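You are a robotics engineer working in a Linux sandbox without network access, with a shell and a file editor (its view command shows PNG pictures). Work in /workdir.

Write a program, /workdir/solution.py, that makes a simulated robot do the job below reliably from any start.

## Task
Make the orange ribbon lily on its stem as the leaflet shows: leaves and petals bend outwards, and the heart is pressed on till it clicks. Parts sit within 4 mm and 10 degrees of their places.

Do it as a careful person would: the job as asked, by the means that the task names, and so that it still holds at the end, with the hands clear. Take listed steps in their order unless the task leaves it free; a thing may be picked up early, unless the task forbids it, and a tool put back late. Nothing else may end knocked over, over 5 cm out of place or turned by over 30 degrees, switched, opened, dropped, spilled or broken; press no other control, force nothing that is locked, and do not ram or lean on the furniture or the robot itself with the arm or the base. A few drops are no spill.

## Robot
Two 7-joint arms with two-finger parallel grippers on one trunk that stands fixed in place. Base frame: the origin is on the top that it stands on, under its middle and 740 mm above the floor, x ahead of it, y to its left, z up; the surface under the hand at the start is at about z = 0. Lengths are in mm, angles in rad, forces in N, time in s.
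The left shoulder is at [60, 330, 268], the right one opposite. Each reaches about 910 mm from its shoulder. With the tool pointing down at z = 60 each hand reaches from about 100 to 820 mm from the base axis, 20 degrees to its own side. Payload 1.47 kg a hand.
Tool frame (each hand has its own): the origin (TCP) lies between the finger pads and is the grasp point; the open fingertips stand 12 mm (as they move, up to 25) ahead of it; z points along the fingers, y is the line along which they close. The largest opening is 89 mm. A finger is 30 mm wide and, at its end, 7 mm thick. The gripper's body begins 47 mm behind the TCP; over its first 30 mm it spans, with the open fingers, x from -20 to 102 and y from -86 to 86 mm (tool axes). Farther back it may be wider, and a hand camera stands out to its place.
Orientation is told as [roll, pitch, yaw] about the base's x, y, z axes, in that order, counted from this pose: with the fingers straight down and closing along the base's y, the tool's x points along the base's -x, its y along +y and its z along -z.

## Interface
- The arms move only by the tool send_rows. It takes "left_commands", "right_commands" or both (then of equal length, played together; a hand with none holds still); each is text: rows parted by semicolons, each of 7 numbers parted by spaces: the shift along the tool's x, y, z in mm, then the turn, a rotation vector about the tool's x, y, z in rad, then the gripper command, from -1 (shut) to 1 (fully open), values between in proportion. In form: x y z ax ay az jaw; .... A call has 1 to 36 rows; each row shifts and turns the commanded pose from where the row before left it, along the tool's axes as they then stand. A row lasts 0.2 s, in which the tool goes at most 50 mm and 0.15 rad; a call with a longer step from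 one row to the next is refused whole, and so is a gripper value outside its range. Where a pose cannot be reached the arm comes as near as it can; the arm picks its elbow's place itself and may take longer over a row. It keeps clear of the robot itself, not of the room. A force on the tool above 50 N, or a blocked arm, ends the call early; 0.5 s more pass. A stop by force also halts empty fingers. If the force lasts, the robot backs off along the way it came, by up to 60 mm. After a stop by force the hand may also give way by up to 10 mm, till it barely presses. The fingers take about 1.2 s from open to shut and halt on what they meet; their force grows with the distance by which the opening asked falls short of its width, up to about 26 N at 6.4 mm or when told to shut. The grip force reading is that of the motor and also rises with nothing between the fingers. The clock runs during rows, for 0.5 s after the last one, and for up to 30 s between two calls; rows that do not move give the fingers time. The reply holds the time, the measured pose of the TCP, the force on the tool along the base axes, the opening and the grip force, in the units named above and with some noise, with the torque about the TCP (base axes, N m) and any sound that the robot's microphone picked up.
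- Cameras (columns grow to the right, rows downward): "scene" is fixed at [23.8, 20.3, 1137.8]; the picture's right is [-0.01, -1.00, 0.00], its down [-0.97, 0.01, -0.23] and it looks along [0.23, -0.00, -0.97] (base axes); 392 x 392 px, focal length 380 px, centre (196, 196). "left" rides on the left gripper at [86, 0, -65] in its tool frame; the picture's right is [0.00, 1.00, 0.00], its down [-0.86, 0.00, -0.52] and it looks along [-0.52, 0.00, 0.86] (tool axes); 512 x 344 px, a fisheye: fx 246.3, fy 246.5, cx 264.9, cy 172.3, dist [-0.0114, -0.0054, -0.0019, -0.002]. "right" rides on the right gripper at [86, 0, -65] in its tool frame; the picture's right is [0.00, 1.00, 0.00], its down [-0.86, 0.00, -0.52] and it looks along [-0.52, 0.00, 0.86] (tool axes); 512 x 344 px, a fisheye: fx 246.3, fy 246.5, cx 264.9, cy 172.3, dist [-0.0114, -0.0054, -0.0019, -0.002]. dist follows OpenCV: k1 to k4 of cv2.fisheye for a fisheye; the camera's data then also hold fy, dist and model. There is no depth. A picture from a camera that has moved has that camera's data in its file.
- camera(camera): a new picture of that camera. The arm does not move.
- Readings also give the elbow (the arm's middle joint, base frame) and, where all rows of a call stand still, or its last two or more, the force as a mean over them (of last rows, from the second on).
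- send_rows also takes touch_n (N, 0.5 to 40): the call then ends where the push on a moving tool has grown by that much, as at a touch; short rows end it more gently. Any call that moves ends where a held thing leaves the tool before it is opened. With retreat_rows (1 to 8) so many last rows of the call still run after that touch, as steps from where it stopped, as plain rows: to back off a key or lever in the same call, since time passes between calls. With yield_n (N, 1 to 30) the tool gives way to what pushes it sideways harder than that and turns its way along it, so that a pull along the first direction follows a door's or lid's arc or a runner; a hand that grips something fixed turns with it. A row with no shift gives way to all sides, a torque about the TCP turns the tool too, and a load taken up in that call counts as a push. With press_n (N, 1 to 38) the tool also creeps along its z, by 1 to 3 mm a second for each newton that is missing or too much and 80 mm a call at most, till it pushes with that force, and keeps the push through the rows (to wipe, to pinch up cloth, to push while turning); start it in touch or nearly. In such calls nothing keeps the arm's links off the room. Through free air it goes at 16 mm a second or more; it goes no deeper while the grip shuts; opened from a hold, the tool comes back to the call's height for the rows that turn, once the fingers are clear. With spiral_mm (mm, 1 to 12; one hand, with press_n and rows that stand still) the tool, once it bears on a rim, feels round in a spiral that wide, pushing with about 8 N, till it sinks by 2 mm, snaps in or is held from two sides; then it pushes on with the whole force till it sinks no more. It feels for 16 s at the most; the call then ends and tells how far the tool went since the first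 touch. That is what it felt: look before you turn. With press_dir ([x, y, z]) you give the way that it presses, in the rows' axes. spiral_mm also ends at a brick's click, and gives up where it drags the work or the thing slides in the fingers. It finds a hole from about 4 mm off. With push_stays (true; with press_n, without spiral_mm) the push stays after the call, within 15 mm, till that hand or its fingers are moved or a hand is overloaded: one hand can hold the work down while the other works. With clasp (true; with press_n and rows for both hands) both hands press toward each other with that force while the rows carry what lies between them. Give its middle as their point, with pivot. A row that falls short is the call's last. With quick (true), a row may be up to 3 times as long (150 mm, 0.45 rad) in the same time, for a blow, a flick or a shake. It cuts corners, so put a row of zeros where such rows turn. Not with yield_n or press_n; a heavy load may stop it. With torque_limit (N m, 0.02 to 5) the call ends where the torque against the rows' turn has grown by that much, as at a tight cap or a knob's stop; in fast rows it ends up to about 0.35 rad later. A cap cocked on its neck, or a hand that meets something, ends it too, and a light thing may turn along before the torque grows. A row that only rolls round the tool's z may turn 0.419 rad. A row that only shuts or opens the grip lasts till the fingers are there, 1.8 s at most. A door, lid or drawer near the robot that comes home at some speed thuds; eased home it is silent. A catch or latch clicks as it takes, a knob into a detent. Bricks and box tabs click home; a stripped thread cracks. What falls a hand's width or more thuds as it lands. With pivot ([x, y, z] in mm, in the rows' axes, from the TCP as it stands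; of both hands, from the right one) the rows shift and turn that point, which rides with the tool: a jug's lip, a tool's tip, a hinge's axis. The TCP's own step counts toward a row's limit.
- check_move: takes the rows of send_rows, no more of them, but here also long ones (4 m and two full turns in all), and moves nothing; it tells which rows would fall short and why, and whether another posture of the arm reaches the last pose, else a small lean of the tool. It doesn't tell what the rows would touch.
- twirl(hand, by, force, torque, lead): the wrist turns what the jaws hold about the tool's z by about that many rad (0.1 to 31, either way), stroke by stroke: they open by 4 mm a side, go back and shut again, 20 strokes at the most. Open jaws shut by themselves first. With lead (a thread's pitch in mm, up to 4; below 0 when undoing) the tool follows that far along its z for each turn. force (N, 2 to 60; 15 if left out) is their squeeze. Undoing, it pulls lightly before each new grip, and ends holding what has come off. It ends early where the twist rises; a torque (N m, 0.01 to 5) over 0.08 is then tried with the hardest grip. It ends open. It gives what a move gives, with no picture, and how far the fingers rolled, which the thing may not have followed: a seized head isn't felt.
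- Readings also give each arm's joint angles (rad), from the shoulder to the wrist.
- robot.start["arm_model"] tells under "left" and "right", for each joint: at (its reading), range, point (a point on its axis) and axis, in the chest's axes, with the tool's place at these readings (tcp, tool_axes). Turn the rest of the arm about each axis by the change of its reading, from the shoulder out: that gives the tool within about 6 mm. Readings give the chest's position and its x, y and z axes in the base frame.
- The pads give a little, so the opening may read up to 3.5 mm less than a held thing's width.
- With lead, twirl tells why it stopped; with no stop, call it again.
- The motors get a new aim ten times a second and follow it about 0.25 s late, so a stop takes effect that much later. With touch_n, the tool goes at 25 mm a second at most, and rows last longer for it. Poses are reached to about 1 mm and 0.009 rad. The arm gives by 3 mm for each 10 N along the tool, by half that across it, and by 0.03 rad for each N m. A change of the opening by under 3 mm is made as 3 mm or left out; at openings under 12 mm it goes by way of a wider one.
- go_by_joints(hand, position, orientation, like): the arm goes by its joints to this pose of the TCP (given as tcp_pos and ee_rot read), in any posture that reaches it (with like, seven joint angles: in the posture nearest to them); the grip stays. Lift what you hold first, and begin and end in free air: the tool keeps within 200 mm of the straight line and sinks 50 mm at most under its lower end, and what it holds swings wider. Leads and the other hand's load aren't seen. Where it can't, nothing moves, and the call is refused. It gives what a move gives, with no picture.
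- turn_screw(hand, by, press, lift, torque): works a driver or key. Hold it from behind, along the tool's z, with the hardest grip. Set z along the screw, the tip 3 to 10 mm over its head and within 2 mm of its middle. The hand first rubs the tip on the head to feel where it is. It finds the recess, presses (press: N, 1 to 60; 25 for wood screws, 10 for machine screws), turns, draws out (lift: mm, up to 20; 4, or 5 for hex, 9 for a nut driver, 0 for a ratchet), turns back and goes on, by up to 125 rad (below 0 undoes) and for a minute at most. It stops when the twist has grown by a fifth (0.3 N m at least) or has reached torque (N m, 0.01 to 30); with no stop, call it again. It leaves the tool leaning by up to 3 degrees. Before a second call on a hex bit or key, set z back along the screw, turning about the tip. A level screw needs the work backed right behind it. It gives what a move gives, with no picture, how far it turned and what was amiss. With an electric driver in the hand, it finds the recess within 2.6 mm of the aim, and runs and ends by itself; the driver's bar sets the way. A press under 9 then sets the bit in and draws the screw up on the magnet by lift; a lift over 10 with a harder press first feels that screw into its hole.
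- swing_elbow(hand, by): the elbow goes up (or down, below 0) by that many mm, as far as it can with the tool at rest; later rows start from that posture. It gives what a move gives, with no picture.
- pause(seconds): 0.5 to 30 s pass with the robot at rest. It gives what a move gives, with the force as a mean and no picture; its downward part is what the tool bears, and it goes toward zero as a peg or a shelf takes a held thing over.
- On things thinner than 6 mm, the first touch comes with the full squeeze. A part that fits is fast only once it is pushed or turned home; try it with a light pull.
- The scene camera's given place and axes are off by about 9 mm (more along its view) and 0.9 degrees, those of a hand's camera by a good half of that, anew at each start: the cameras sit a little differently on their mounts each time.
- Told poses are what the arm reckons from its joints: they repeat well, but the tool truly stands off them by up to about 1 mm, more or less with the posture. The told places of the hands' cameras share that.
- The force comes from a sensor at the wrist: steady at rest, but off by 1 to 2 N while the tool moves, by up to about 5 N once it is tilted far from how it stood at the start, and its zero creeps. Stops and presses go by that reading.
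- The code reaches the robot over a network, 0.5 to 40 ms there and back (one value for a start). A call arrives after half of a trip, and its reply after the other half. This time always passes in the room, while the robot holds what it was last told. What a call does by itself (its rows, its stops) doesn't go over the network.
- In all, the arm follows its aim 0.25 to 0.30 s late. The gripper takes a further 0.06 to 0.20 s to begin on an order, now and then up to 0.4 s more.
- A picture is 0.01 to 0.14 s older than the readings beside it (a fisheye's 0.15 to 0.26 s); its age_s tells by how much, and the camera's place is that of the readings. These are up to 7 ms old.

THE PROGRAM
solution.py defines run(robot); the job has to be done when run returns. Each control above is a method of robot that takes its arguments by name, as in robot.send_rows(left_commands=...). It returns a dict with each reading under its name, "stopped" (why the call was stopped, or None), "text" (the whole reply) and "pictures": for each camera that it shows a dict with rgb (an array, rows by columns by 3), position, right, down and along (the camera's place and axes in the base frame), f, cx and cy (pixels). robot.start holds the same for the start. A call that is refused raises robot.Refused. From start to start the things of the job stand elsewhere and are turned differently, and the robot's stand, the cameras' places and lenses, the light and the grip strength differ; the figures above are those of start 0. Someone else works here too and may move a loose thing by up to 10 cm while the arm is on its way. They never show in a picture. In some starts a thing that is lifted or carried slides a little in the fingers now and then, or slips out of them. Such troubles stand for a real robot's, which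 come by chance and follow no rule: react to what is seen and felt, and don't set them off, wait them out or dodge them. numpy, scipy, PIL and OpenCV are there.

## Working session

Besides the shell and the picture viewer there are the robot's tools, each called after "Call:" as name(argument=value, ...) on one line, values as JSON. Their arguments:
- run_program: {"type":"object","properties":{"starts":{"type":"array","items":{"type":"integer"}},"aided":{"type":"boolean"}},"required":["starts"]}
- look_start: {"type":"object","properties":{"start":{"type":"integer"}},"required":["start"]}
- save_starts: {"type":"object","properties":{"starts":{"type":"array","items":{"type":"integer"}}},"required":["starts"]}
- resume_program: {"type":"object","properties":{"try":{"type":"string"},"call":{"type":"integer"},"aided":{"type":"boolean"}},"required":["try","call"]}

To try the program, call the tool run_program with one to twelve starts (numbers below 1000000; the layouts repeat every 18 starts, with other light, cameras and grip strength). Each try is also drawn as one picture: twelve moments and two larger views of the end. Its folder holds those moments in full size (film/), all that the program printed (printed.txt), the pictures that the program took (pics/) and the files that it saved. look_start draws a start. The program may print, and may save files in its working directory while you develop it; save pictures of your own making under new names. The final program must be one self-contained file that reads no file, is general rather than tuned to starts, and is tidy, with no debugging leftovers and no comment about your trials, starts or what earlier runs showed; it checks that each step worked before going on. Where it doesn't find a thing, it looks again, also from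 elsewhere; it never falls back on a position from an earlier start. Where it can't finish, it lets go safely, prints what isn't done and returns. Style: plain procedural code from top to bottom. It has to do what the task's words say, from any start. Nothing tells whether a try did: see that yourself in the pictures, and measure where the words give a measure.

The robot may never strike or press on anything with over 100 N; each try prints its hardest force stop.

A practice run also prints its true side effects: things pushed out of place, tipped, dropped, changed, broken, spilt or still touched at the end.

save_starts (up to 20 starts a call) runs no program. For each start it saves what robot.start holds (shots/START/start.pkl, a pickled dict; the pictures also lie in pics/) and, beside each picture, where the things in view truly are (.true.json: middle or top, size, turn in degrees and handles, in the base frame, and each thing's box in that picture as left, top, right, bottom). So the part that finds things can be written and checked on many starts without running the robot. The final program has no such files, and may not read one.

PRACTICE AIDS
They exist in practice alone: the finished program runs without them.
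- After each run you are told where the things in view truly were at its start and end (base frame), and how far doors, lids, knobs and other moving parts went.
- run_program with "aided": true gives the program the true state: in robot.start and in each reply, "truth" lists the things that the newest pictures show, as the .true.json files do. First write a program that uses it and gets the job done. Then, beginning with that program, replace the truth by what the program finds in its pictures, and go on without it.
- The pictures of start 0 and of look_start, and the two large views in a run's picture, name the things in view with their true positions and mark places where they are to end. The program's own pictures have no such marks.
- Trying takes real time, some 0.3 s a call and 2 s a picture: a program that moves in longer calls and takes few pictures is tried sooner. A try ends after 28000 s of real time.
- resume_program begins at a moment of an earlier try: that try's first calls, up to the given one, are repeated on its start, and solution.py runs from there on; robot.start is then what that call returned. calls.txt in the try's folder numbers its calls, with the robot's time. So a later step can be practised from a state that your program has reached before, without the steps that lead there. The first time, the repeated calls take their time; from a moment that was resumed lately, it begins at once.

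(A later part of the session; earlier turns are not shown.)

View /workdir/v/a.png

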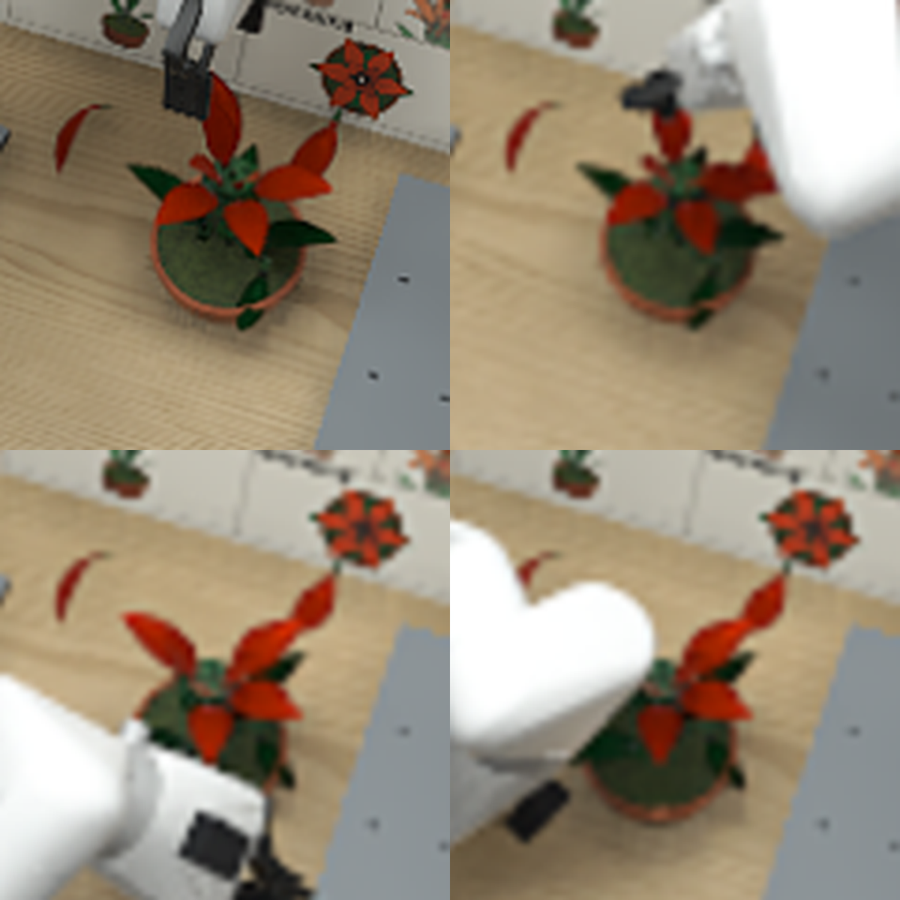

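```bash
cd /workdir && cat src/j_plan.py
```

```text
# ---------------------------------------------------------------- grasps, and the room that they need

GRASPS, PINCHES = {}, {}


@functools.lru_cache
def gripper_points(opening):
    """Points all over a gripper: close together on the fingers, wider apart farther back."""
    points = []
    for k, (low, high) in enumerate(gripper_boxes(opening)):
        counts = np.ceil((high - low) / (7 if k < 4 else 22)).astype(int) + 1
        grid = np.stack(np.meshgrid(*map(np.linspace, low, high, counts)), -1).reshape(-1, 3)
        points.append(grid[np.sum((grid == low) | (grid == high), 1) > (k < 12) - (k < 2)])
    return np.vstack(points)


def gripper_distance(points, opening):
    """How far the nearest of each row of points, given in the tool frame, is from the gripper."""
    x, y, z = np.moveaxis(points.astype(np.float32), -1, 0)
    nearest = np.full(x.shape[:-1], np.inf)
    for low, high in gripper_boxes(opening).astype(np.float32):
        beyond = [np.maximum(np.maximum(a - v, v - b), 0) for v, a, b in zip((x, y, z), low, high)]
        nearest = np.minimum(nearest, (beyond[0] ** 2 + beyond[1] ** 2 + beyond[2] ** 2).min(-1, initial=1e6))
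    return np.sqrt(nearest)


def points_of(things, centre):
    """Points on these things round a centre, thinned out with the distance from it."""
    points = np.vstack([np.zeros((0, 3))] + [apply(thing["T"], thing["shape"]["points"])
                                             for thing in things if "points" in thing["shape"]])
    distance = np.linalg.norm(points - centre, axis=1)
    points, size = points[distance < 300], np.select([distance < 45, distance < 80], [2, 4], 9)[distance < 300]
    return points[np.unique(np.column_stack([np.round(points / size[:, None]), size]), axis=0, return_index=True)[1]]


def clearance(tools, openings, things, least=0.5):
    """For many tool poses, the room between the gripper and the solids or things; it is exact only above least."""
    room = np.zeros(len(tools))
    if not len(tools):
        return room
    centre = tools[:, :3, 3].mean(0)
    span = np.linalg.norm(tools[:, :3, 3] - centre, axis=1).max()
    obstacles = points_of(things, centre)
    solids = [name for name in SOLIDS if name != "flower" and solid_distance(centre, [name]) < span + 320]
    for opening in np.unique(openings):
        chosen = np.flatnonzero(np.broadcast_to(openings, room.shape) == opening)
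        for rows in np.array_split(chosen, len(chosen) // 150 + 1):
            points = gripper_points(opening) @ tools[rows, :3, :3].transpose(0, 2, 1) + tools[rows, None, :3, 3]
            room[rows] = points[..., 2].min(1)
            points, rows = points[room[rows] > least], rows[room[rows] > least]
            room[rows] = solid_distance(points, solids).min(1)
            rows = rows[room[rows] > least]
            local = (obstacles - tools[rows, None, :3, 3]) @ tools[rows, :3, :3]
            room[rows] = np.minimum(room[rows], gripper_distance(local, opening))
    return room


def rated(kind, tips):
    """Make grasps of these poses of the fingertips in a part's frame: centred on what lies between the pads, and
    the cheaper the more of the part the pads touch."""
    if len(tips) > 100:
        return [grasp for first in range(0, len(tips), 100) for grasp in rated(kind, tips[first:first + 100])]
    x, y, z = np.moveaxis((SHAPES[kind]["points"] - tips[:, None, :3, 3]) @ tips[:, :3, :3], -1, 0)
    margin = np.minimum(15 - np.abs(x), np.minimum(-z, z + 38))
    low, high = np.where(margin > 0, y, 40).min(1), np.where(margin > 0, y, -40).max(1)
    touch = np.min([np.sum(ramp(margin, 0, 4) * np.exp(-np.abs(y - edge[:, None])), 1) for edge in (low, high)], 0)
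    width = np.maximum(high - low, 0)
    opening = np.maximum(2 * np.round(width / 2) + 7, 13)
    centre = np.column_stack([0 * width, (low + high) / 2, -fingertip(width)])
    local = np.stack([x, y, z], -1) - centre[:, None]
    free = touch > 0.25
    for size in np.unique(opening[free]):
        rows = free & (opening == size)
        free[rows] = gripper_distance(local[rows], size) > 2
    tools = lifted(tips, times(tips[:, :3, :3], centre))
    return [dict(tool=tools[k], width=width[k], opening=opening[k], cost=3 / touch[k] ** 0.8) for k in np.flatnonzero(free)]


def build_grasps():
    """The grasps with which parts can be put in: blades by their edges, rings by the rim, the heart by its bud.
    Where a blade is hemmed in, it can also be pinched by its faces."""
    for kind in PARTS:
        if kind in BLADES:
            points, turns = [blade_point(kind, along, 1.0) * (1, 0, 1) for along in (0.43, 0.56, 0.68)], (0, 180)
        else:
            points, turns = ([8.2 * Z], range(0, 360, 30)) if kind in RINGS else ([BALL_MIDDLE * Z], (0, 180))
        spots = ((0, 0, 8), (0, 0, 3), (7, 0, 6), (-7, 0, 6), (11, 0, 3), (-11, 0, 3))
        if kind not in GRASPS:
            GRASPS[kind] = rated(kind, np.array([
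                pose(point) @ spin(Z, angle) @ spin(Y, lean) @ pose(spot)
                for point, angle, lean, spot in itertools.product(points, turns, range(0, 360, 12), spots)]))
    for kind in BLADES:
        tips = []
        for along, across in itertools.product((0.2, 0.4, 0.6, 0.8), (-1.0, 1.0)):
            edge, rib, onward = blade_point(kind, np.array([along, along, along + 0.05]), np.array([across, 0, 0]))
            tips += [frame(edge, rib - edge, onward - rib) @ spin(Z, flip) @ spin(Y, lean) @ spin(X, tilt) @ pose(depth * Z)
                     for flip, lean, tilt, depth in itertools.product((0, 180), range(-90, 91, 30), (-15, 0, 15), (6, 10))]
        PINCHES[kind] = [dict(grasp, cost=grasp["cost"] + 5) for grasp in rated(kind, np.array(tips)) if grasp["width"] < 12]


def makeshift_grasps(part):
    """Grasps from above across a lying blade or heart: on its foot, to pass it on, or anywhere else, to move it."""
    kind, T = part["kind"], part["T"]
    if kind in RINGS or T[2, 2] > 0.97:
        return []
    spine = [(pose(height * Z), Z) for height in (-5, -1, 3, 6)]
    for along in (0.3, 0.6, 0.9) * (kind in BLADES):
        here, onward = blade_point(kind, np.array([along, along + 0.05]), 0.0)
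        spine.append((pose(here), onward - here))
    tips = []
    for place, way in spine:
        way = unit(T[:3, :3] @ way)
        for yaw, lean, tilt in itertools.product((0, 20, 160, 180, 200, 340), (-25, 0, 25), (-20, -10, 0, 10, 20)):
            tool = frame((T @ place)[:3, 3], -Z, way) @ spin(Z, yaw) @ spin(Y, lean) @ spin(X, tilt)
            reach = 12 * (place[2, 3] < 10) * (way @ tool[:3, 2])
            tips += [tool @ pose((reach + depth) * Z) for depth in (1, 2, 3, 4.5, 7)]
    return rated(kind, inverse(T) @ np.array(tips))


def chance_grasps(part, count=12000):
    """Grasps at random from all sides, for a part that has come to lie awkwardly."""
    yaw, lean, tilt, aside, depth = STATE["chance"].uniform((0, -70, -30, -13, 2), (360, 70, 30, 13, 10), (count, 5)).T
    tips = np.tile(np.eye(4), (count, 1, 1))
    tips[:, :3, :3] = Rotation.from_euler("ZYX", np.column_stack([yaw, lean, tilt]), degrees=True).as_matrix() @ DOWN
    spots = STATE["chance"].choice(apply(part["T"], part["shape"]["points"]), count)
    tips = lifted(tips, spots + times(tips[:, :3, :3], np.column_stack([aside, 0 * aside, depth])))
    return [dict(grasp, cost=grasp["cost"] + 5) for grasp in rated(part["kind"], inverse(part["T"]) @ tips)]


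def column(grasps, name):
    return np.array([grasp[name] for grasp in grasps])


def cost_of(option):
    return option["cost"]


def lifted(poses, by):
    poses = poses.copy()
    poses[..., :3, 3] += by
    return poses


def way_out(tools, distance=45):
    return lifted(tools, -distance * tools[..., :3, 2])


def cramp(room):
    """The cost of having little room."""
    return np.where(room > 0.7, 4 / (np.maximum(room, 0) + 0.5), np.inf)


def lean_cost(tools):
    return 1.5 * (1 + tools[..., 2, 2]) + 4 * np.maximum(0, tools[..., 2, 0])


def pose_key(hand, T):
    return hand, np.round(T[:3] * (4, 4, 4, 1 / 15)).astype(int).tobytes()


def arm_cost(hand, *tools):
    """The cost of the best postures for these tool poses."""
    total = 0
    for T in tools:
        key = pose_key(hand, T)
        if key not in STATE["arm costs"]:
            STATE["arm costs"][key] = min(good_postures(hand, T, alone=True)[1], default=np.inf)
        total += STATE["arm costs"][key]
        if total == np.inf:
            break
    return total


# ---------------------------------------------------------------- the places on the flower

def the(kind):
    return next(thing for thing in THINGS if thing["kind"] == kind)


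def seats_for(kind):
    """The vacant places of a kind of part, as the leaflet shows them: on what each lies and where, how deep the part
    goes in, and from where it is best looked at before."""
    if "leaf" in kind:
        angle, hover = (0, (10, 0, 29)) if kind == "long leaf" else (90, (14, 0, 27))
        distance, _, top = SOCKETS[angle]
        base, place, angles, depth = "pot", (distance, 0, top - SLOT_DEPTH), (angle, angle + 180), SLOT_DEPTH
    elif kind == "large ring":
        base, place, angles, depth, hover = "pot", SHOULDER * Z, range(0, 360, 60), PIN_TOP - SHOULDER, (0, 0, 45)
    elif kind == "small ring":
        base, place, angles, depth, hover = "pot", (SHOULDER + RING_HEIGHT) * Z, range(45, 360, 90), PIN_TOP - SHOULDER - RING_HEIGHT, (0, 0, 32)
    elif kind == "heart":
        base, place, angles, depth, hover = "small ring", (RING_HEIGHT + 2) * Z, range(0, 360, 15), 7.6, (0, 0, 32)
    else:
        base = "large ring" if kind == "wide petal" else "small ring"
        _, count, distance, _ = RINGS[base]
        place, angles, depth, hover = (distance, 0, RING_HEIGHT - SLOT_DEPTH), range(0, 360, 360 // count), SLOT_DEPTH, (4, 0, 24)
    feet = np.array([thing["T"][:3, 3] for thing in at_home()])
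    # The heart is let go short of its seat, where the fingers still have room between the petals.
    seats, short = [], 5 if kind == "heart" else 0
    for angle in angles:
        local = spin(Z, angle) @ pose(place)
        T = the(base)["T"] @ local
        if np.linalg.norm(feet - T[:3, 3], axis=1).min() > 5:
            seats.append(dict(base=the(base), local=local, depth=depth, hover=T[:3, :3] @ hover, short=short))
    return seats


def place_of(seat):
    return seat["base"]["T"] @ seat["local"]


def in_seat(part, seat):
    """Is a part, as last measured, in this seat?"""
    T = place_of(seat)
    return gap(part["T"], T)[0] < 3 and differ(part["kind"], part["T"][:3, :3], T[:3, :3]) < 9


# ---------------------------------------------------------------- choosing how to take a part and where to put it

def whims(part, count):
    """Random costs, so that a part is tried in another way after each failure."""
    return STATE["chance"].random(count) * 2 * min(part["failures"], 3)


def pickings(part, grasps, holder=None):
    """Those grasps for which there is room where the part is now, with the cost of that added, the cheapest first."""
    others = neighbours(middle_of(part), part) + ([gripper_of(holder)] if holder else [])
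    tools, openings = part["T"] @ column(grasps, "tool"), column(grasps, "opening")
    cost = column(grasps, "cost") + whims(part, len(grasps))
    cost += np.where(tools[:, 2, 2] < (0.6 if holder else -0.2), lean_cost(tools), np.inf)
    for poses, share in ((tools, 1), (way_out(tools), 0.2), (lifted(tools, 30 * Z), 0.2))[:2 if holder else 3]:
        rows = np.flatnonzero(np.isfinite(cost))
        cost[rows] += share * cramp(clearance(poses[rows], openings[rows], others))
    if lodged(part):
        # The fingers must not shut on a seated petal along with it.
        rows = np.flatnonzero(np.isfinite(cost))
        cost[rows] += cramp(clearance(tools[rows], 2 * np.ceil(column(grasps, "width")[rows] / 2), others))
    return [dict(grasps[k], cost=cost[k]) for k in np.argsort(cost) if cost[k] < np.inf]


def parted(kind, width):
    """The opening that lets go of a part; the heart leaves the fingers little room between the petals."""
    return np.maximum(width + (3.3 if kind == "heart" else 4.5), 12.5)


def placings(part, grasps, leeway=1, spare=0.7):
    """The ways to bring a part to a seat with these grasps and let go there, with that cost added, the cheapest first.
    With more leeway the fingers may brush the petals where a part is let go short of its seat. Some room is kept
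    spare for what a closer look may show."""
    seats, options = seats_for(part["kind"]), []
    for seat in seats * bool(grasps):
        others = neighbours(place_of(seat)[:3, 3], part)
        tools = lifted(place_of(seat) @ column(grasps, "tool"), leeway * seat["short"] * Z)
        openings = 2 * np.round(parted(part["kind"], column(grasps, "width")) / 2 - 0.2)
        cost = column(grasps, "cost") + whims(part, 1) + np.where(tools[:, 2, 2] < 0.1, lean_cost(tools), np.inf)
        cost[np.argsort(cost)[2400 // max(len(seats), 4):]] = np.inf
        for poses, share in ((tools, 2), (lifted(tools, seat["depth"] * Z), 1), (way_out(tools), 0.2),
                             (lifted(tools, seat["hover"]), 0.5), (lifted(tools, seat["hover"] + 50 * Z), 0.2)):
            rows = np.flatnonzero(np.isfinite(cost))
            cost[rows] += share * cramp(clearance(poses[rows], openings[rows], others) - spare)
        options += [dict(grasps[k], cost=cost[k], seat=seat) for k in np.flatnonzero(np.isfinite(cost))]
    return sorted(options, key=cost_of)


def handiest(options, hands, part=None):
    """The cheapest option once the arm's postures count too: at the option's seat, and at the part if it is given."""
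    best = None
    for option in options[:400]:
        if best and option["cost"] + 1 > best["cost"]:
            break
        tools = [part["T"] @ option["tool"], way_out(part["T"] @ option["tool"])] if part else []
        if "seat" in option:
            tool = place_of(option["seat"]) @ option["tool"]
            tools += [tool, shifted(tool, option["seat"]["hover"] + 60 * Z)]
        for hand in hands:
            cost = option["cost"] + arm_cost(hand, *tools) / 2
            if cost < (best["cost"] if best else np.inf):
                best = dict(option, cost=cost, hand=hand)
    return best


def room_between(first, seconds):
    """The room between a gripper at one grasp of a part, and the other gripper at each of these grasps."""
    points = apply(first["tool"], gripper_points(first["opening"]))
    tools, openings = column(seconds, "tool"), column(seconds, "opening")
    local = (points - tools[:, None, :3, 3]) @ tools[:, :3, :3]
    room = np.zeros(len(seconds))
    for opening in np.unique(openings):
        room[openings == opening] = gripper_distance(local[openings == opening], opening)
    return room


def plan_pick(part, hands):
    """How to take a loose part: so that it can go straight to its seat, be passed to the other hand, or at least be
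    laid down where there is more room."""
    proper = pickings(part, GRASPS[part["kind"]])
    direct = handiest(placings(part, proper), hands, part)
    if direct and direct["cost"] < 12:
        return direct
    makeshift = makeshift_grasps(part) + PINCHES.get(part["kind"], [])
    firsts = sorted(proper[:60] + (pickings(part, makeshift)[:200] if makeshift else []), key=cost_of)
    if lodged(part) or not handiest(firsts, hands, part):
        firsts = sorted(firsts + pickings(part, chance_grasps(part))[:200], key=cost_of)
    seconds = list({id(option["tool"]): option for option in placings(part, GRASPS[part["kind"]])[::-1]}.values())
    seconds = sorted(seconds, key=cost_of)[:120]
    plans = [direct] * bool(direct)
    for first in firsts * bool(seconds):
        limit = min(map(cost_of, plans), default=np.inf) - 1
        if first["cost"] + 3 + seconds[0]["cost"] < limit:
            onward = column(seconds, "cost") + 2 * cramp(room_between(first, seconds) - 0.7)
            option = dict(first, cost=first["cost"] + 3 + min(onward.min(), 25))
            plans += filter(None, [option["cost"] < limit and handiest([option], hands, part)])
    return min(plans, key=cost_of, default=None)


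def plan_slide(part, hand):
    """How to slide a part towards the most room: with the shut fingertips behind it, or else with their pads on it."""
    points, others = apply(part["T"], part["shape"]["points"]), neighbours(middle_of(part), part)
    centre, floor = sample_points(part).mean(0), max(points[:, 2].min(), 0)
    ways = np.array([apply(spin(Z, angle), X) for angle in range(0, 360, 15)])
    moved = points[::4] + (ways[:, None] * np.array([4, 10, 25, 50])[:, None])[:, :, None]
    obstacles = cKDTree(np.vstack([points_of(others, centre), [(0, 0, -1000)]]))
    room = np.minimum(obstacles.query(moved)[0], solid_distance(moved, set(SOLIDS) - {"table", "flower"})).min(2)
    turns = np.array([spin(Z, yaw) @ spin(Y, lean) @ spin(X, tilt) @ pose(R=DOWN) for tilt, yaw, lean in
                      itertools.product((0, -20, 20, -35, 35, -50, 50), range(0, 360, 30), (-35, -17, 0, 17, 35))])
    lowest = np.column_stack([-np.sign(turns[:, 2, :2].round(2)) * (16, 7), np.full(len(turns), fingertip(0))])
    turns = lifted(turns, -times(turns[:, :3, :3], lowest))
    spots = [centre, (centre + 3 * points[np.argmin(points[:, 2])]) / 4]
    options = []
    for spot, k in itertools.product(spots, np.argsort(-np.minimum(room, 50).mean(1))[:13]):
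        way, base = ways[k], np.linalg.norm(spot - centre) / 5 - np.minimum(room[k], 50).mean() / 3
        offsets = (points - spot) @ np.array([way, np.cross(Z, way)]).T
        rear = offsets[np.abs(offsets[:, 1]) < 12, 0].min(initial=0)
        top = points[np.linalg.norm(offsets, axis=1) < 12, 2].max(initial=floor)
        for back, height, count in ((9 - rear, floor + 2, len(turns)), (20 - rear, floor + 2, len(turns)), (0, top, 60)):
            tools, stroke = lifted(turns[:count], np.r_[(spot - back * way)[:2], height]), (back + rear + 50 if back else 50) * way
            cost = base + 8 * lean_cost(tools) + 8 * (not back) + whims(part, 1) + whims(part, count)
            for poses, things in ((tools, others + [part] * bool(back)), (way_out(tools), others),
                                  (lifted(tools, stroke / 2), others), (lifted(tools, stroke), others)):
                rows = np.flatnonzero(np.isfinite(cost))
                cost[rows] += cramp(clearance(poses[rows], 0, things))
            options += [dict(tool=tools[row], cost=cost[row], way=stroke) for row in np.flatnonzero(np.isfinite(cost))]
    return handiest(sorted(options, key=cost_of), [hand], dict(T=pose()))


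def grasp_now(hand):
    width = float(reading(hand, "opening"))
    return dict(tool=inverse(STATE[hand]["load"][1]), width=width, opening=max(2 * round(width / 2) + 7, 13), cost=0.0)


def placings_now(hand, spare=0.7):
    """The ways to bring the held part to a seat as it sits in the fingers."""
    return placings(STATE[hand]["load"][0], [grasp_now(hand)], 2.2, spare)


def plan_meeting(hand):
    """A pose in free air in which the other hand can take the held part over, or else at least look at it."""
    part, grip = STATE[hand]["load"]
    grasps = GRASPS[part["kind"]]
    costs = 2 * cramp(room_between(grasp_now(hand), grasps) - 0.7)
    free = [dict(grasp, cost=grasp["cost"] + cost) for grasp, cost in zip(grasps, costs) if cost < np.inf]
    second = handiest(placings(part, free), [other(hand)])
    relative = {hand: pose(), other(hand): grip @ second["tool"]} if second else {hand: pose()}
    spots = np.array(list(itertools.product((200, 280, 360, 440), range(-240, 241, 60), (150, 220, 300, 380))))
    spots = spots[solid_distance(spots) > 125]
    turns = np.array([pose(R=R) for R in Rotation.random(1500, random_state=0).as_matrix()])
    cost = sum(lean_cost(turns @ T) + 2 * side(which) * (turns @ T)[:, 1, 2] * (1 + ((turns @ T)[:, 1, 2] * side(which) > 0))
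               + 3 * np.maximum(0, (turns @ T)[:, 2, 2] + 0.3) + np.maximum(0, -(turns @ T)[:, 0, 2]) for which, T in relative.items())
    cost = cost[:, None] + spots[:, 2] / 150 + np.abs(spots[:, 1]) / 150 + whims(part, len(spots))
    options = []
    for k, j in zip(*np.unravel_index(np.argsort(cost, None)[:400], cost.shape)):
        tools = {which: pose(spots[j]) @ turns[k] @ T for which, T in relative.items()}
        if len(options) > 2 and cost[k, j] + 2 > min(option[0] for option in options):
            break
        total = cost[k, j] + sum(arm_cost(which, T, way_out(T)) / 2 for which, T in tools.items())
        if total < np.inf and clearance(np.array([*tools.values()]), 89, neighbours(spots[j], part), 30).min() > 30:
            options.append((total, tools[hand]))
    return [T for _, T in sorted(options, key=lambda option: option[0])]
```

```bash
cd /workdir && sed -n 283,315p src/m_hands.py; sed -n 225,436p src/i_find.py
```

```text
def register(views, *standing):
    """Measure the whole flower anew, and settle the cameras on it; tell whether their pictures show it."""
    flower, settled = whole_flower(), [dict(view) for view in views]
    shown = support(fit([flower], settled, (7, 5, 3, 2, 1.5), [(0.2, 0.2, 2, 3, 3, 1)], standing))
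    if DEBUG: note('   register', len(views), round(shown, 2), (flower['T'] - the('pot')['T'])[:3, 3], round(gap(flower['T'], the('pot')['T'])[1], 1))
    if shown > 0.4:
        move_flower(flower["T"] @ inverse(the("pot")["T"]))
        views[:] = settled
    return shown > 0.4


def find_flower(views):
    """Find the flower where it was or where it has been moved to; tell whether that worked."""
    if register([dict(view, slack=1.0) for view in best_views(views, the("pot")["T"][:3, 3] + 60 * Z, 6)]):
        return True
    pot = find_pot(views)
    if DEBUG: note('   follow', pot and (round(pot['support'], 2), (pot['T'] - the('pot')['T'])[:3, 3], gap(pot['T'], the('pot')['T'])[1]))
    if pot:
        move_flower(pot["T"] @ inverse(the("pot")["T"]))
    return bool(pot)


def follow_flower(hand):
    STATE["stale"] |= not find_flower(look_round(hand, np.array([the("pot")["T"][:3, 3] + 50 * Z]), 330, (55, 70), 4))


def measure(part, seat, views):
    """Measure a part and its seat finely in the same pictures; tell whether they show both."""
    base = seat["base"]
    found = [dict(part), dict(base, focus=seat["local"][:3, 3] + seat["depth"] * Z)]
    gives = [HELD, (0.2, 0.2, 1, 2, 2, 2) if base["kind"] == "pot" else (1, 1, 2, 2, 2, 2)]


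def mark_solids():
    """Enter the racks and the room of the flower among the solids."""
    for thing in THINGS:
        if thing["kind"] in RACK_SLOTS:
            half = np.array([*RACK_HALF, RACK_HEIGHT])
            SOLIDS[thing["kind"]] = shifted(thing["T"], -thing["T"][2, 3] * Z), -half, half, 0
        if thing["kind"] == "pot":
            SOLIDS["flower"] = thing["T"], (0, 0, 0), (0, 0, 200), 70


def whole_flower():
    """The pot and the parts on it as one thing."""
    pot = the("pot")["T"]
    pieces = [placed(inverse(pot) @ thing["T"], [thing["shape"][name] for name in ("V", "F", "paint")])
              for thing in at_home()]
    return dict(kind="flower", shape=mesh(pieces), T=pot)


def neighbours(point, *but, things=THINGS):
    return [thing for thing in things if np.linalg.norm(middle_of(thing) - point) < 260
            and not any(thing is skipped for skipped in but)]


def best_ring(ring, views, standing):
    """A ring looks much the same both ways up and at any turn, so try them all."""
    kind, flip = ring["kind"], pose(RING_HEIGHT * Z) @ spin(X, 180)
    level = pose(middle_of(ring) - RING_HEIGHT / 2 * Z)
    rings = [thing_at(kind, T @ way) for T in (ring["T"], level) for way in (pose(), flip)]
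    best_fit(rings, views, (4, 3, 2), FREE, standing)
    rings = [thing_at(kind, ring["T"] @ spin(Z, 90 / RINGS[kind][1] * k)) for ring in rings for k in range(4)]
    return best_fit(rings, views[:4], (2.5, 2, 1.5), FREE, standing)


def end_to_end(blade):
    """A blade turned so that its tip and its root change places."""
    root, tip = blade_point(blade["kind"], np.array([0.0, 0.95]), 0.0)
    chord = frame((root + tip) / 2, tip - root, Y)
    return thing_at(blade["kind"], blade["T"] @ chord @ spin(Y, 180) @ inverse(chord))


def identify(views, centre, kinds, standing, stray=0):
    """The part of one of these kinds that best explains what the pictures show near a point."""
    maps = [[], []]
    for view in views:
        image = (2 * view["paint"][..., :3] ** (1, 1, 2) - 1) * telling_pixels(view, standing)[..., None]
        scale = view["focal"][0] / np.linalg.norm(centre - view["camera"][:3, 3])
        for level, blur in zip(maps, (2.5, 0.8)):
            level.append(cv2.GaussianBlur(image + 0.4 * (blur > 1), (0, 0), blur * scale))
    ranked = sorted((guess for kind in kinds for guess in guesses(kind, views, centre, maps, stray)), key=lambda g: -g[0])
    candidates = [thing for score, thing in ranked[:6 + stray] if score > min(0.6 * ranked[0][0], ranked[0][0] - 150)]
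    best = best_fit(candidates, views, (5, 3, 2, 2), FREE, standing)
    if best["kind"] in RINGS:
        best = best_ring(best, views, standing)
    if best["kind"] in BLADES:
        best = best_fit([best, end_to_end(best)], views, (4, 3, 2), FREE, standing)
    return best_fit([best], views, (2, 1.5), FREE, standing)


def find_parts(views, wanted, known, low, high):
    """Those parts on the list that the views show within a box, besides the known things. The likeliest doubtful ones
    make up for those that are not shown clearly."""
    found, doubtful, wanted = [], [], list(wanted)
    telling = [telling_pixels(view, known) for view in views]
    for paint in (RED, GREEN):
        if not any(SHAPES[kind]["colour"] == paint for kind in wanted):
            continue
        painted = [cv2.dilate(view["paint"][..., paint], np.ones((2, 2))) > 0.45 for view in views]
        sure = [(view["paint"][..., paint] > 0.55) & tells for view, tells in zip(views, telling)]
        points = painted_cells(views, sure, low, high)
        points = points[(points[:, 2] < 70) | (solid_distance(points, ["flower"]) < 40)]
        points = points[agreement(views, painted, points) > 0.6]
        points = points[solid_distance(points, [name for name in SOLIDS if name not in ("table", "unknown", "flower", *RACK_SLOTS)]) > np.clip(points[:, 2] / 2, 3, 20)]
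        for _ in range(len(wanted) + 12):
            kinds = [kind for kind in dict.fromkeys(wanted) if SHAPES[kind]["colour"] == paint]
            fresh = [mask & tells for mask, tells in zip(painted, telling)]
            score = agreement(views, fresh, points) - 1.5 * (1 - agreement(views, painted, points))
            points, score = points[score > 0.1], score[score > 0.1]
            if not kinds or len(points) < 6:
                break
            links = cKDTree(points).sparse_distance_matrix(cKDTree(points), 6.5, output_type="coo_matrix")
            peak = np.bincount(links.row, score[links.col] ** 3).argmax()
            groups = connected_components(links, directed=False)[1]
            heap = (groups == groups[peak]) & (np.linalg.norm(points - points[peak], axis=1) < 50)
            centre = np.average(points[heap], 0, score[heap] ** 4)
            near = best_views(views, centre, 8)
            part = len(near) > 1 and identify(near, centre, kinds, neighbours(centre, things=known + found))
            if DEBUG: note('   heap', paint, heap.sum(), score[peak].round(2), centre, part and (part['kind'], round(part['support'], 2), round(part['merit']), middle_of(part)))
            if DEBUG and part: note('      fresh heap', agreement(views, fresh, sample_points(part)).mean().round(2))
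            part = part and agreement(views, fresh, sample_points(part)).mean() > 0.15 and part
            if part and part["support"] > 0.6 and part["merit"] > 120:
                found.append(part)
                wanted.remove(part["kind"])
                telling = [tells & telling_pixels(view, [part]) for view, tells in zip(views, telling)]
                heap &= np.linalg.norm(points - points[peak], axis=1) < 5
            elif part and part["support"] > 0.42 and part["merit"] > 70:
                doubtful.append(part)
            points = points[~heap]
    for part in sorted(doubtful, key=merit_of, reverse=True):
        if part["kind"] in wanted and all(np.linalg.norm(middle_of(part) - middle_of(thing)) > 25 for thing in known + found):
            found.append(part)
            wanted.remove(part["kind"])
    return found


def stray_edges(view, things):
    """How much of a sharp edge on red there is at each pixel, apart from the edges of these things."""
    cover = triangles_of([(thing["shape"], thing["T"]) for thing in things])
    known = np.zeros(view["open"].shape, np.uint8)
    for thing in things:
        known[pixel_index(view, apply(thing["T"], outline(thing["shape"], thing["T"], view, cover, [], 1)[0]))] = 1
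    sharp, soft = (np.linalg.norm(np.dstack([cv2.Sobel(cv2.GaussianBlur(view["rgb"], (0, 0), blur), -1, *way)
                                             for way in ((0, 1), (1, 0))]), axis=2) for blur in (0.5, 1.8))
    red, known = (cv2.dilate(image, np.ones((3, 3))) for image in (view["paint"][..., RED], known))
    return cv2.GaussianBlur(ramp(sharp - 1.15 * soft, 4, 25) * (red > 0.5) * (known == 0), (0, 0), 0.7)


def lodged_guesses(kind, views, standing, step=1.25):
    """Distinct poses of a petal among those on the flower, in which its blade lies on red and its rim on stray edges."""
    chance, low = STATE["chance"], the("pot")["T"][:3, 3] + (-85, -85, 125)
    grid = (low + step * np.stack(np.indices((137, 137, 100)), -1)).astype(np.float32)
    fresh, bare, edged = np.zeros((3, *grid.shape[:3]), np.float32)
    for view in views:
        index, tells, red = pixel_index(view, grid), telling_pixels(view, standing), view["paint"][..., RED]
        fresh += (red * tells)[index]
        bare += ((1 - cv2.dilate(red, np.ones((2, 2)))) * tells)[index]
        edged += stray_edges(view, standing)[index]
    levels = [[ndimage.gaussian_filter(ndimage.maximum_filter(volume, size), blur)
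               for volume in (fresh - 2 * bare, edged ** 1.5 * (bare < 1.5))] for size, blur in ((3, 1.5), (2, 0.7), (1, 0.5))]
    along = np.linspace(0.04, 0.98, 14)[:, None]
    blade = blade_point(kind, along[::2], np.array([-0.8, 0, 0.8])).reshape(-1, 3)
    rim, pivot = blade_point(kind, along, np.array([-1.0, 1.0])).reshape(-1, 3), blade.mean(0)

    def rate(centres, turns, level):
        total = 0
        for points, volume in zip((blade, rim), levels[level]):
            cells = (centres[:, None] + (points - pivot) @ turns.transpose(0, 2, 1) - low) / step + 0.5
            total = total + volume[tuple(np.clip(cells.astype(int), 0, np.subtract(volume.shape, 1)).T)].mean(0)
        return total

    starts = []
    for centres in chance.choice(grid[bare < 1], (10, 40000)):
        turns = Rotation.random(len(centres), random_state=chance).as_matrix()
        starts += [(centres[k], turns[k]) for k in np.argsort(-rate(centres, turns, 0))[:150]]
    centres, turns = map(np.array, zip(*starts))
    for level, spread in ((0, 3), (0, 2), (0, 1.5), (1, 1.5), (1, 1), (1, 1), (2, 0.7), (2, 0.5), (2, 0.4)):
        centres, turns = nudged(centres, turns, spread, 0.045, chance)
        score = rate(centres.reshape(-1, 3), turns.reshape(-1, 3, 3), level).reshape(-1, 30)
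        rows = np.argsort(-score.max(1))[:int(0.8 * len(score))]
        centres, turns = centres[rows, score[rows].argmax(1)], turns[rows, score[rows].argmax(1)]
    chosen = []
    for k in range(len(centres)):
        if len(chosen) < 10 and all(differ(kind, turns[k], turns[j]) > 12 or np.linalg.norm(centres[k] - centres[j]) > 5 for j in chosen):
            chosen.append(k)
    return [thing_at(kind, pose(centres[k], turns[k]) @ pose(-pivot)) for k in chosen]


def find_lodged(kind, views):
    """A petal that has fallen among those on the flower, or None."""
    standing = at_home()
    rivals = lodged_guesses(kind, views, standing)
    best_fit(rivals, views, (3, 2, 1.5), FREE, standing)
    seated = cKDTree(np.vstack([apply(thing["T"], thing["shape"]["points"]) for thing in standing]))
    rivals = [part for part in rivals if np.median(seated.query(sample_points(part))[0]) > 1.5]
    best = rivals and best_fit([max(rivals, key=merit_of)], views, (3, 2, 1.5, 1.5), FREE, standing)
    if DEBUG and best: note('   lodged', round(best['support'], 2), round(best['merit']), middle_of(best), best['T'][:3, 2]); shot('refit', views, [best], standing)
    return dict(best, fallen=True) if best and best["support"] > 0.45 and best["merit"] > 18 * len(views) else None


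def lodged(part):
    """Is this a petal that has fallen into the flower and is still there?"""
    return "fallen" in part and middle_of(part)[2] > 120


def in_slot(part):
    """Does the part stand in a rack?"""
    return part["T"][2, 2] > 0.97 and part["T"][2, 3] < 8 and solid_distance(part["T"][:3, 3], racks_known()) < -1


def racks_known():
    return [name for name in SOLIDS if name in RACK_SLOTS]


def grounded(part):
    """A part's pose set down on what it rests on, and by how much it was seen too high."""
    T = part["T"]
    if part["kind"] == "heart":
        T = frame(T[:3, 3], T[:3, 2], Z if T[2, 2] < 0.9 else X)
    points = apply(T, part["shape"]["V"])
    over_rack = solid_distance(points * (1, 1, 0), racks_known()) < -2
    above = T[2, 3] - 4 if in_slot(part) else np.min(points[:, 2] - RACK_HEIGHT * over_rack) - 0.3 * (part["kind"] in BLADES)
    above = above if abs(above) < 3 else 0.0
    return shifted(T, -above * Z), above


def missing(things):
    kinds = list(PARTS)
    for thing in things:
        if thing["kind"] in kinds:
            kinds.remove(thing["kind"])
    return kinds


def at_home():
    return [thing for thing in THINGS if thing["home"]]


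def enter_parts(views, kinds, low, high, failures=0):
    """Find parts of these kinds within a box, and enter them among the things."""
    for part in find_parts(views, kinds, THINGS, np.maximum(low, (0, -800, 0)), np.minimum(high, (800, 800, 230))):
        THINGS.append(dict(part, T=grounded(part)[0], failures=failures))
```

```bash
cd /workdir && cat runs/0[23]*/log.txt | grep STOPPED | sed 's/^ *[0-9]* *[0-9]* *//; s/[0-9.]\+/N/g; s/left\|right/H/' | cut -c1-130 | sort | uniq -c | sort -rn | head; cat x15.py x8.py ed.py
```

```text
     21 STOPPED go_by_joints stopped (H hand): the held thing left the tool; the commanded pose is now the measured one
     15 STOPPED send_rows stopped in row N (H hand): the force on the tool changed by as much as was asked; the commanded pose now lies on
     14 STOPPED go_by_joints stopped (H hand): the force on the tool passed its limit at N N (the readings are from after the stop); the c
      8 STOPPED send_rows stopped in row N (H hand): the held thing left the tool; the commanded pose is now the measured one
      3 STOPPED send_rows stopped in row N (H hand): the arm was blocked (forearm on something outside); the commanded pose is now the mea
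      2 STOPPED send_rows stopped in row N (H hand): the force on the tool passed its limit at N N (the readings are from after the stop);
      2 STOPPED go_by_joints stopped (H hand): the arm was blocked (arm near the robot's body); the commanded pose is now the measured one
      1 STOPPED send_rows stopped in row N (H hand): the force on the tool passed its limit at N N (the readings are from after the stop) 
LIMIT.update(fail=7,time=1500,parts=1)
SEED=int(time.time()); G=np.random.default_rng(SEED)
def dropper():
    gone=[min(at_home(),key=lambda t:np.linalg.norm(middle_of(t)-p)) for p in ((378,74,163),(413,2,163),(347,30,96))]
    THINGS[:]=[t for t in THINGS if not any(t is g for g in gone)]
    for g in gone: PARTS.remove(g['kind'])
    part=next(t for t in THINGS if t['kind']=='upright petal' and not t['home'])
    hand=pick_up(part); seat=handiest(placings_now(hand),[hand])['seat']; park(other(hand))
    tool=place_of(seat)@inverse(STATE[hand]['load'][1]); hover=shifted(tool,seat['hover'])
    go(hand,shifted(hover,60*Z),(hover,tool))
    if STATE[hand]['load']:
        move(hand,shifted(aim(hand),(the('pot')['T'][:3,3]-part['T'][:3,3]+apply(spin(Z,G.uniform(0,360)),G.uniform(6,22)*X))*(1,1,0)),step=15)
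        note('   TESTDROP',part['kind'],middle_of(part)); set_opening(hand,60); set_opening(hand,0); move(hand,still=6)
    THINGS[:]=[t for t in THINGS if t is not part]
    THINGS.extend(filter(None,[search_flower('upright petal',HANDS)]))
    work()
def run(robot):
    r=Counted(robot); restore(r,'/workdir/runs/032_start57/cp/01368.pkl'); guarded(dropper)
LIMIT.update(fail=16,time=6000)
def sub(f,*pairs):
    s=open('/workdir/src/'+f).read()
    for a,b in zip(pairs[::2],pairs[1::2]):
        assert s.count(a)==1,(f,a,s.count(a))
        s=s.replace(a,b)
    open('/workdir/src/'+f,'w').write(s)
def between(f,a,b,new):
    s=open('/workdir/src/'+f).read(); i=s.index(a); j=s.index(b,i) if b else len(s)
    open('/workdir/src/'+f,'w').write(s[:i]+new+s[j:])
```

```bash
cd /workdir && grep -H "STOPPED" runs/0[23]*/log.txt | grep -v "held thing\|as much as" | grep -v 039_ | cut -c1-175; grep -B6 -A6 "passed its limit" runs/032_start61/log.txt | cut -c1-160
```

```text
runs/022_start5/log.txt:  965    12    STOPPED send_rows stopped in row 3 (left hand): the force on the tool passed its limit at 51 N (the readings are from after the stop); t
runs/025_start24/log.txt: 1755  3398    STOPPED go_by_joints stopped (left hand): the force on the tool passed its limit at 50 N (the readings are from after the stop); the co
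runs/025_start26/log.txt: 2172  4446    STOPPED go_by_joints stopped (left hand): the force on the tool passed its limit at 50 N (the readings are from after the stop); the co
runs/025_start27/log.txt: 1791  3879    STOPPED send_rows stopped in row 5 (left hand): the arm was blocked (forearm on something outside); the commanded pose is now the measu
runs/025_start27/log.txt: 1792  3881    STOPPED send_rows stopped in row 2 (left hand): the arm was blocked (forearm on something outside); the commanded pose is now the measu
runs/025_start27/log.txt: 1902  4328    STOPPED send_rows stopped in row 4 (left hand): the arm was blocked (forearm on something outside); the commanded pose is now the measu
runs/025_start29/log.txt: 1660  4176    STOPPED send_rows stopped in row 4 (left hand): the force on the tool passed its limit at 65 N (the readings are from after the stop) (
runs/025_start29/log.txt: 2043  5207    STOPPED go_by_joints stopped (left hand): the force on the tool passed its limit at 50 N (the readings are from after the stop); the co
runs/025_start29/log.txt: 2058  5296    STOPPED go_by_joints stopped (left hand): the force on the tool passed its limit at 50 N (the readings are from after the stop); the co
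runs/025_start29/log.txt: 2060  5309    STOPPED go_by_joints stopped (left hand): the arm was blocked (arm near the robot's body); the commanded pose is now the measured one
runs/027_start34/log.txt:  571   966    STOPPED go_by_joints stopped (left hand): the arm was blocked (arm near the robot's body); the commanded pose is now the measured one
runs/030_start44/log.txt: 1744  2900    STOPPED send_rows stopped in row 6 (left hand): the force on the tool passed its limit at 50 N (the readings are from after the stop); 
runs/032_start61/log.txt:  634   990    STOPPED go_by_joints stopped (right hand): the force on the tool passed its limit at 50 N (the readings are from after the stop); the c
  614   960    at grasp [-0.16  0.26 -0.09] [ 0.   -0.08  0.  ] 34.9 35.0
  615   961    gripped [ 0.   -0.11  0.23] 28.4 29.0 28.0
  618   965    holding left 28.4 True 2.1
  621   970    REFUSED go_by_joints it found no way there; nothing moved
  622   972    REFUSED go_by_joints it found no way there; nothing moved
  628   978    still there flower 0.86 [ 900. 1040.] [ 0.32 -0.15  1.41]
  634   990    STOPPED go_by_joints stopped (right hand): the force on the tool passed its limit at 50 N (the readings are from after the stop); the commanded p
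  635   995    no path right [-0.27  0.51  0.17  2.17 -1.57 -0.58 -1.03] [-0.29  0.82  0.48  2.16 -1.82 -1.24 -0.65] (array([43.64, 19.84]), array([213.8 , 182.
  647  1015    register 3 0.76 [ 0.15 -0.35  0.45] 0.2
  647  1015    held 0.65 [-0.15 -0.    0.94] 1.1
  647  1016    measure 3 0.63 0.71 part [ 0.17  0.4  -0.31] 0.4 seat [-0.27 -0.02  0.15] 0.0
  669  1037    feel 0 0 0 18 0.1 -0.1 25.4 0.0 0.0 0.0|-0.2 0.3 10.1 -0.6 0.5 1.4|-0.3 0.5 9.9 -0.9 0.5 2.5
  679  1047    feel 0.7 0 0 5 0.8 0.0 10.6 -2.6 2.8 0.8|0.8 0.2 10.5 -3.4 2.3 2.3|0.6 0.2 10.6 -1.0 0.6 0.4|0.6 0.5 10.2 -0.8 0.8 1.9|0.5 0.3 10.0 -2.0 0.3 4.5
```

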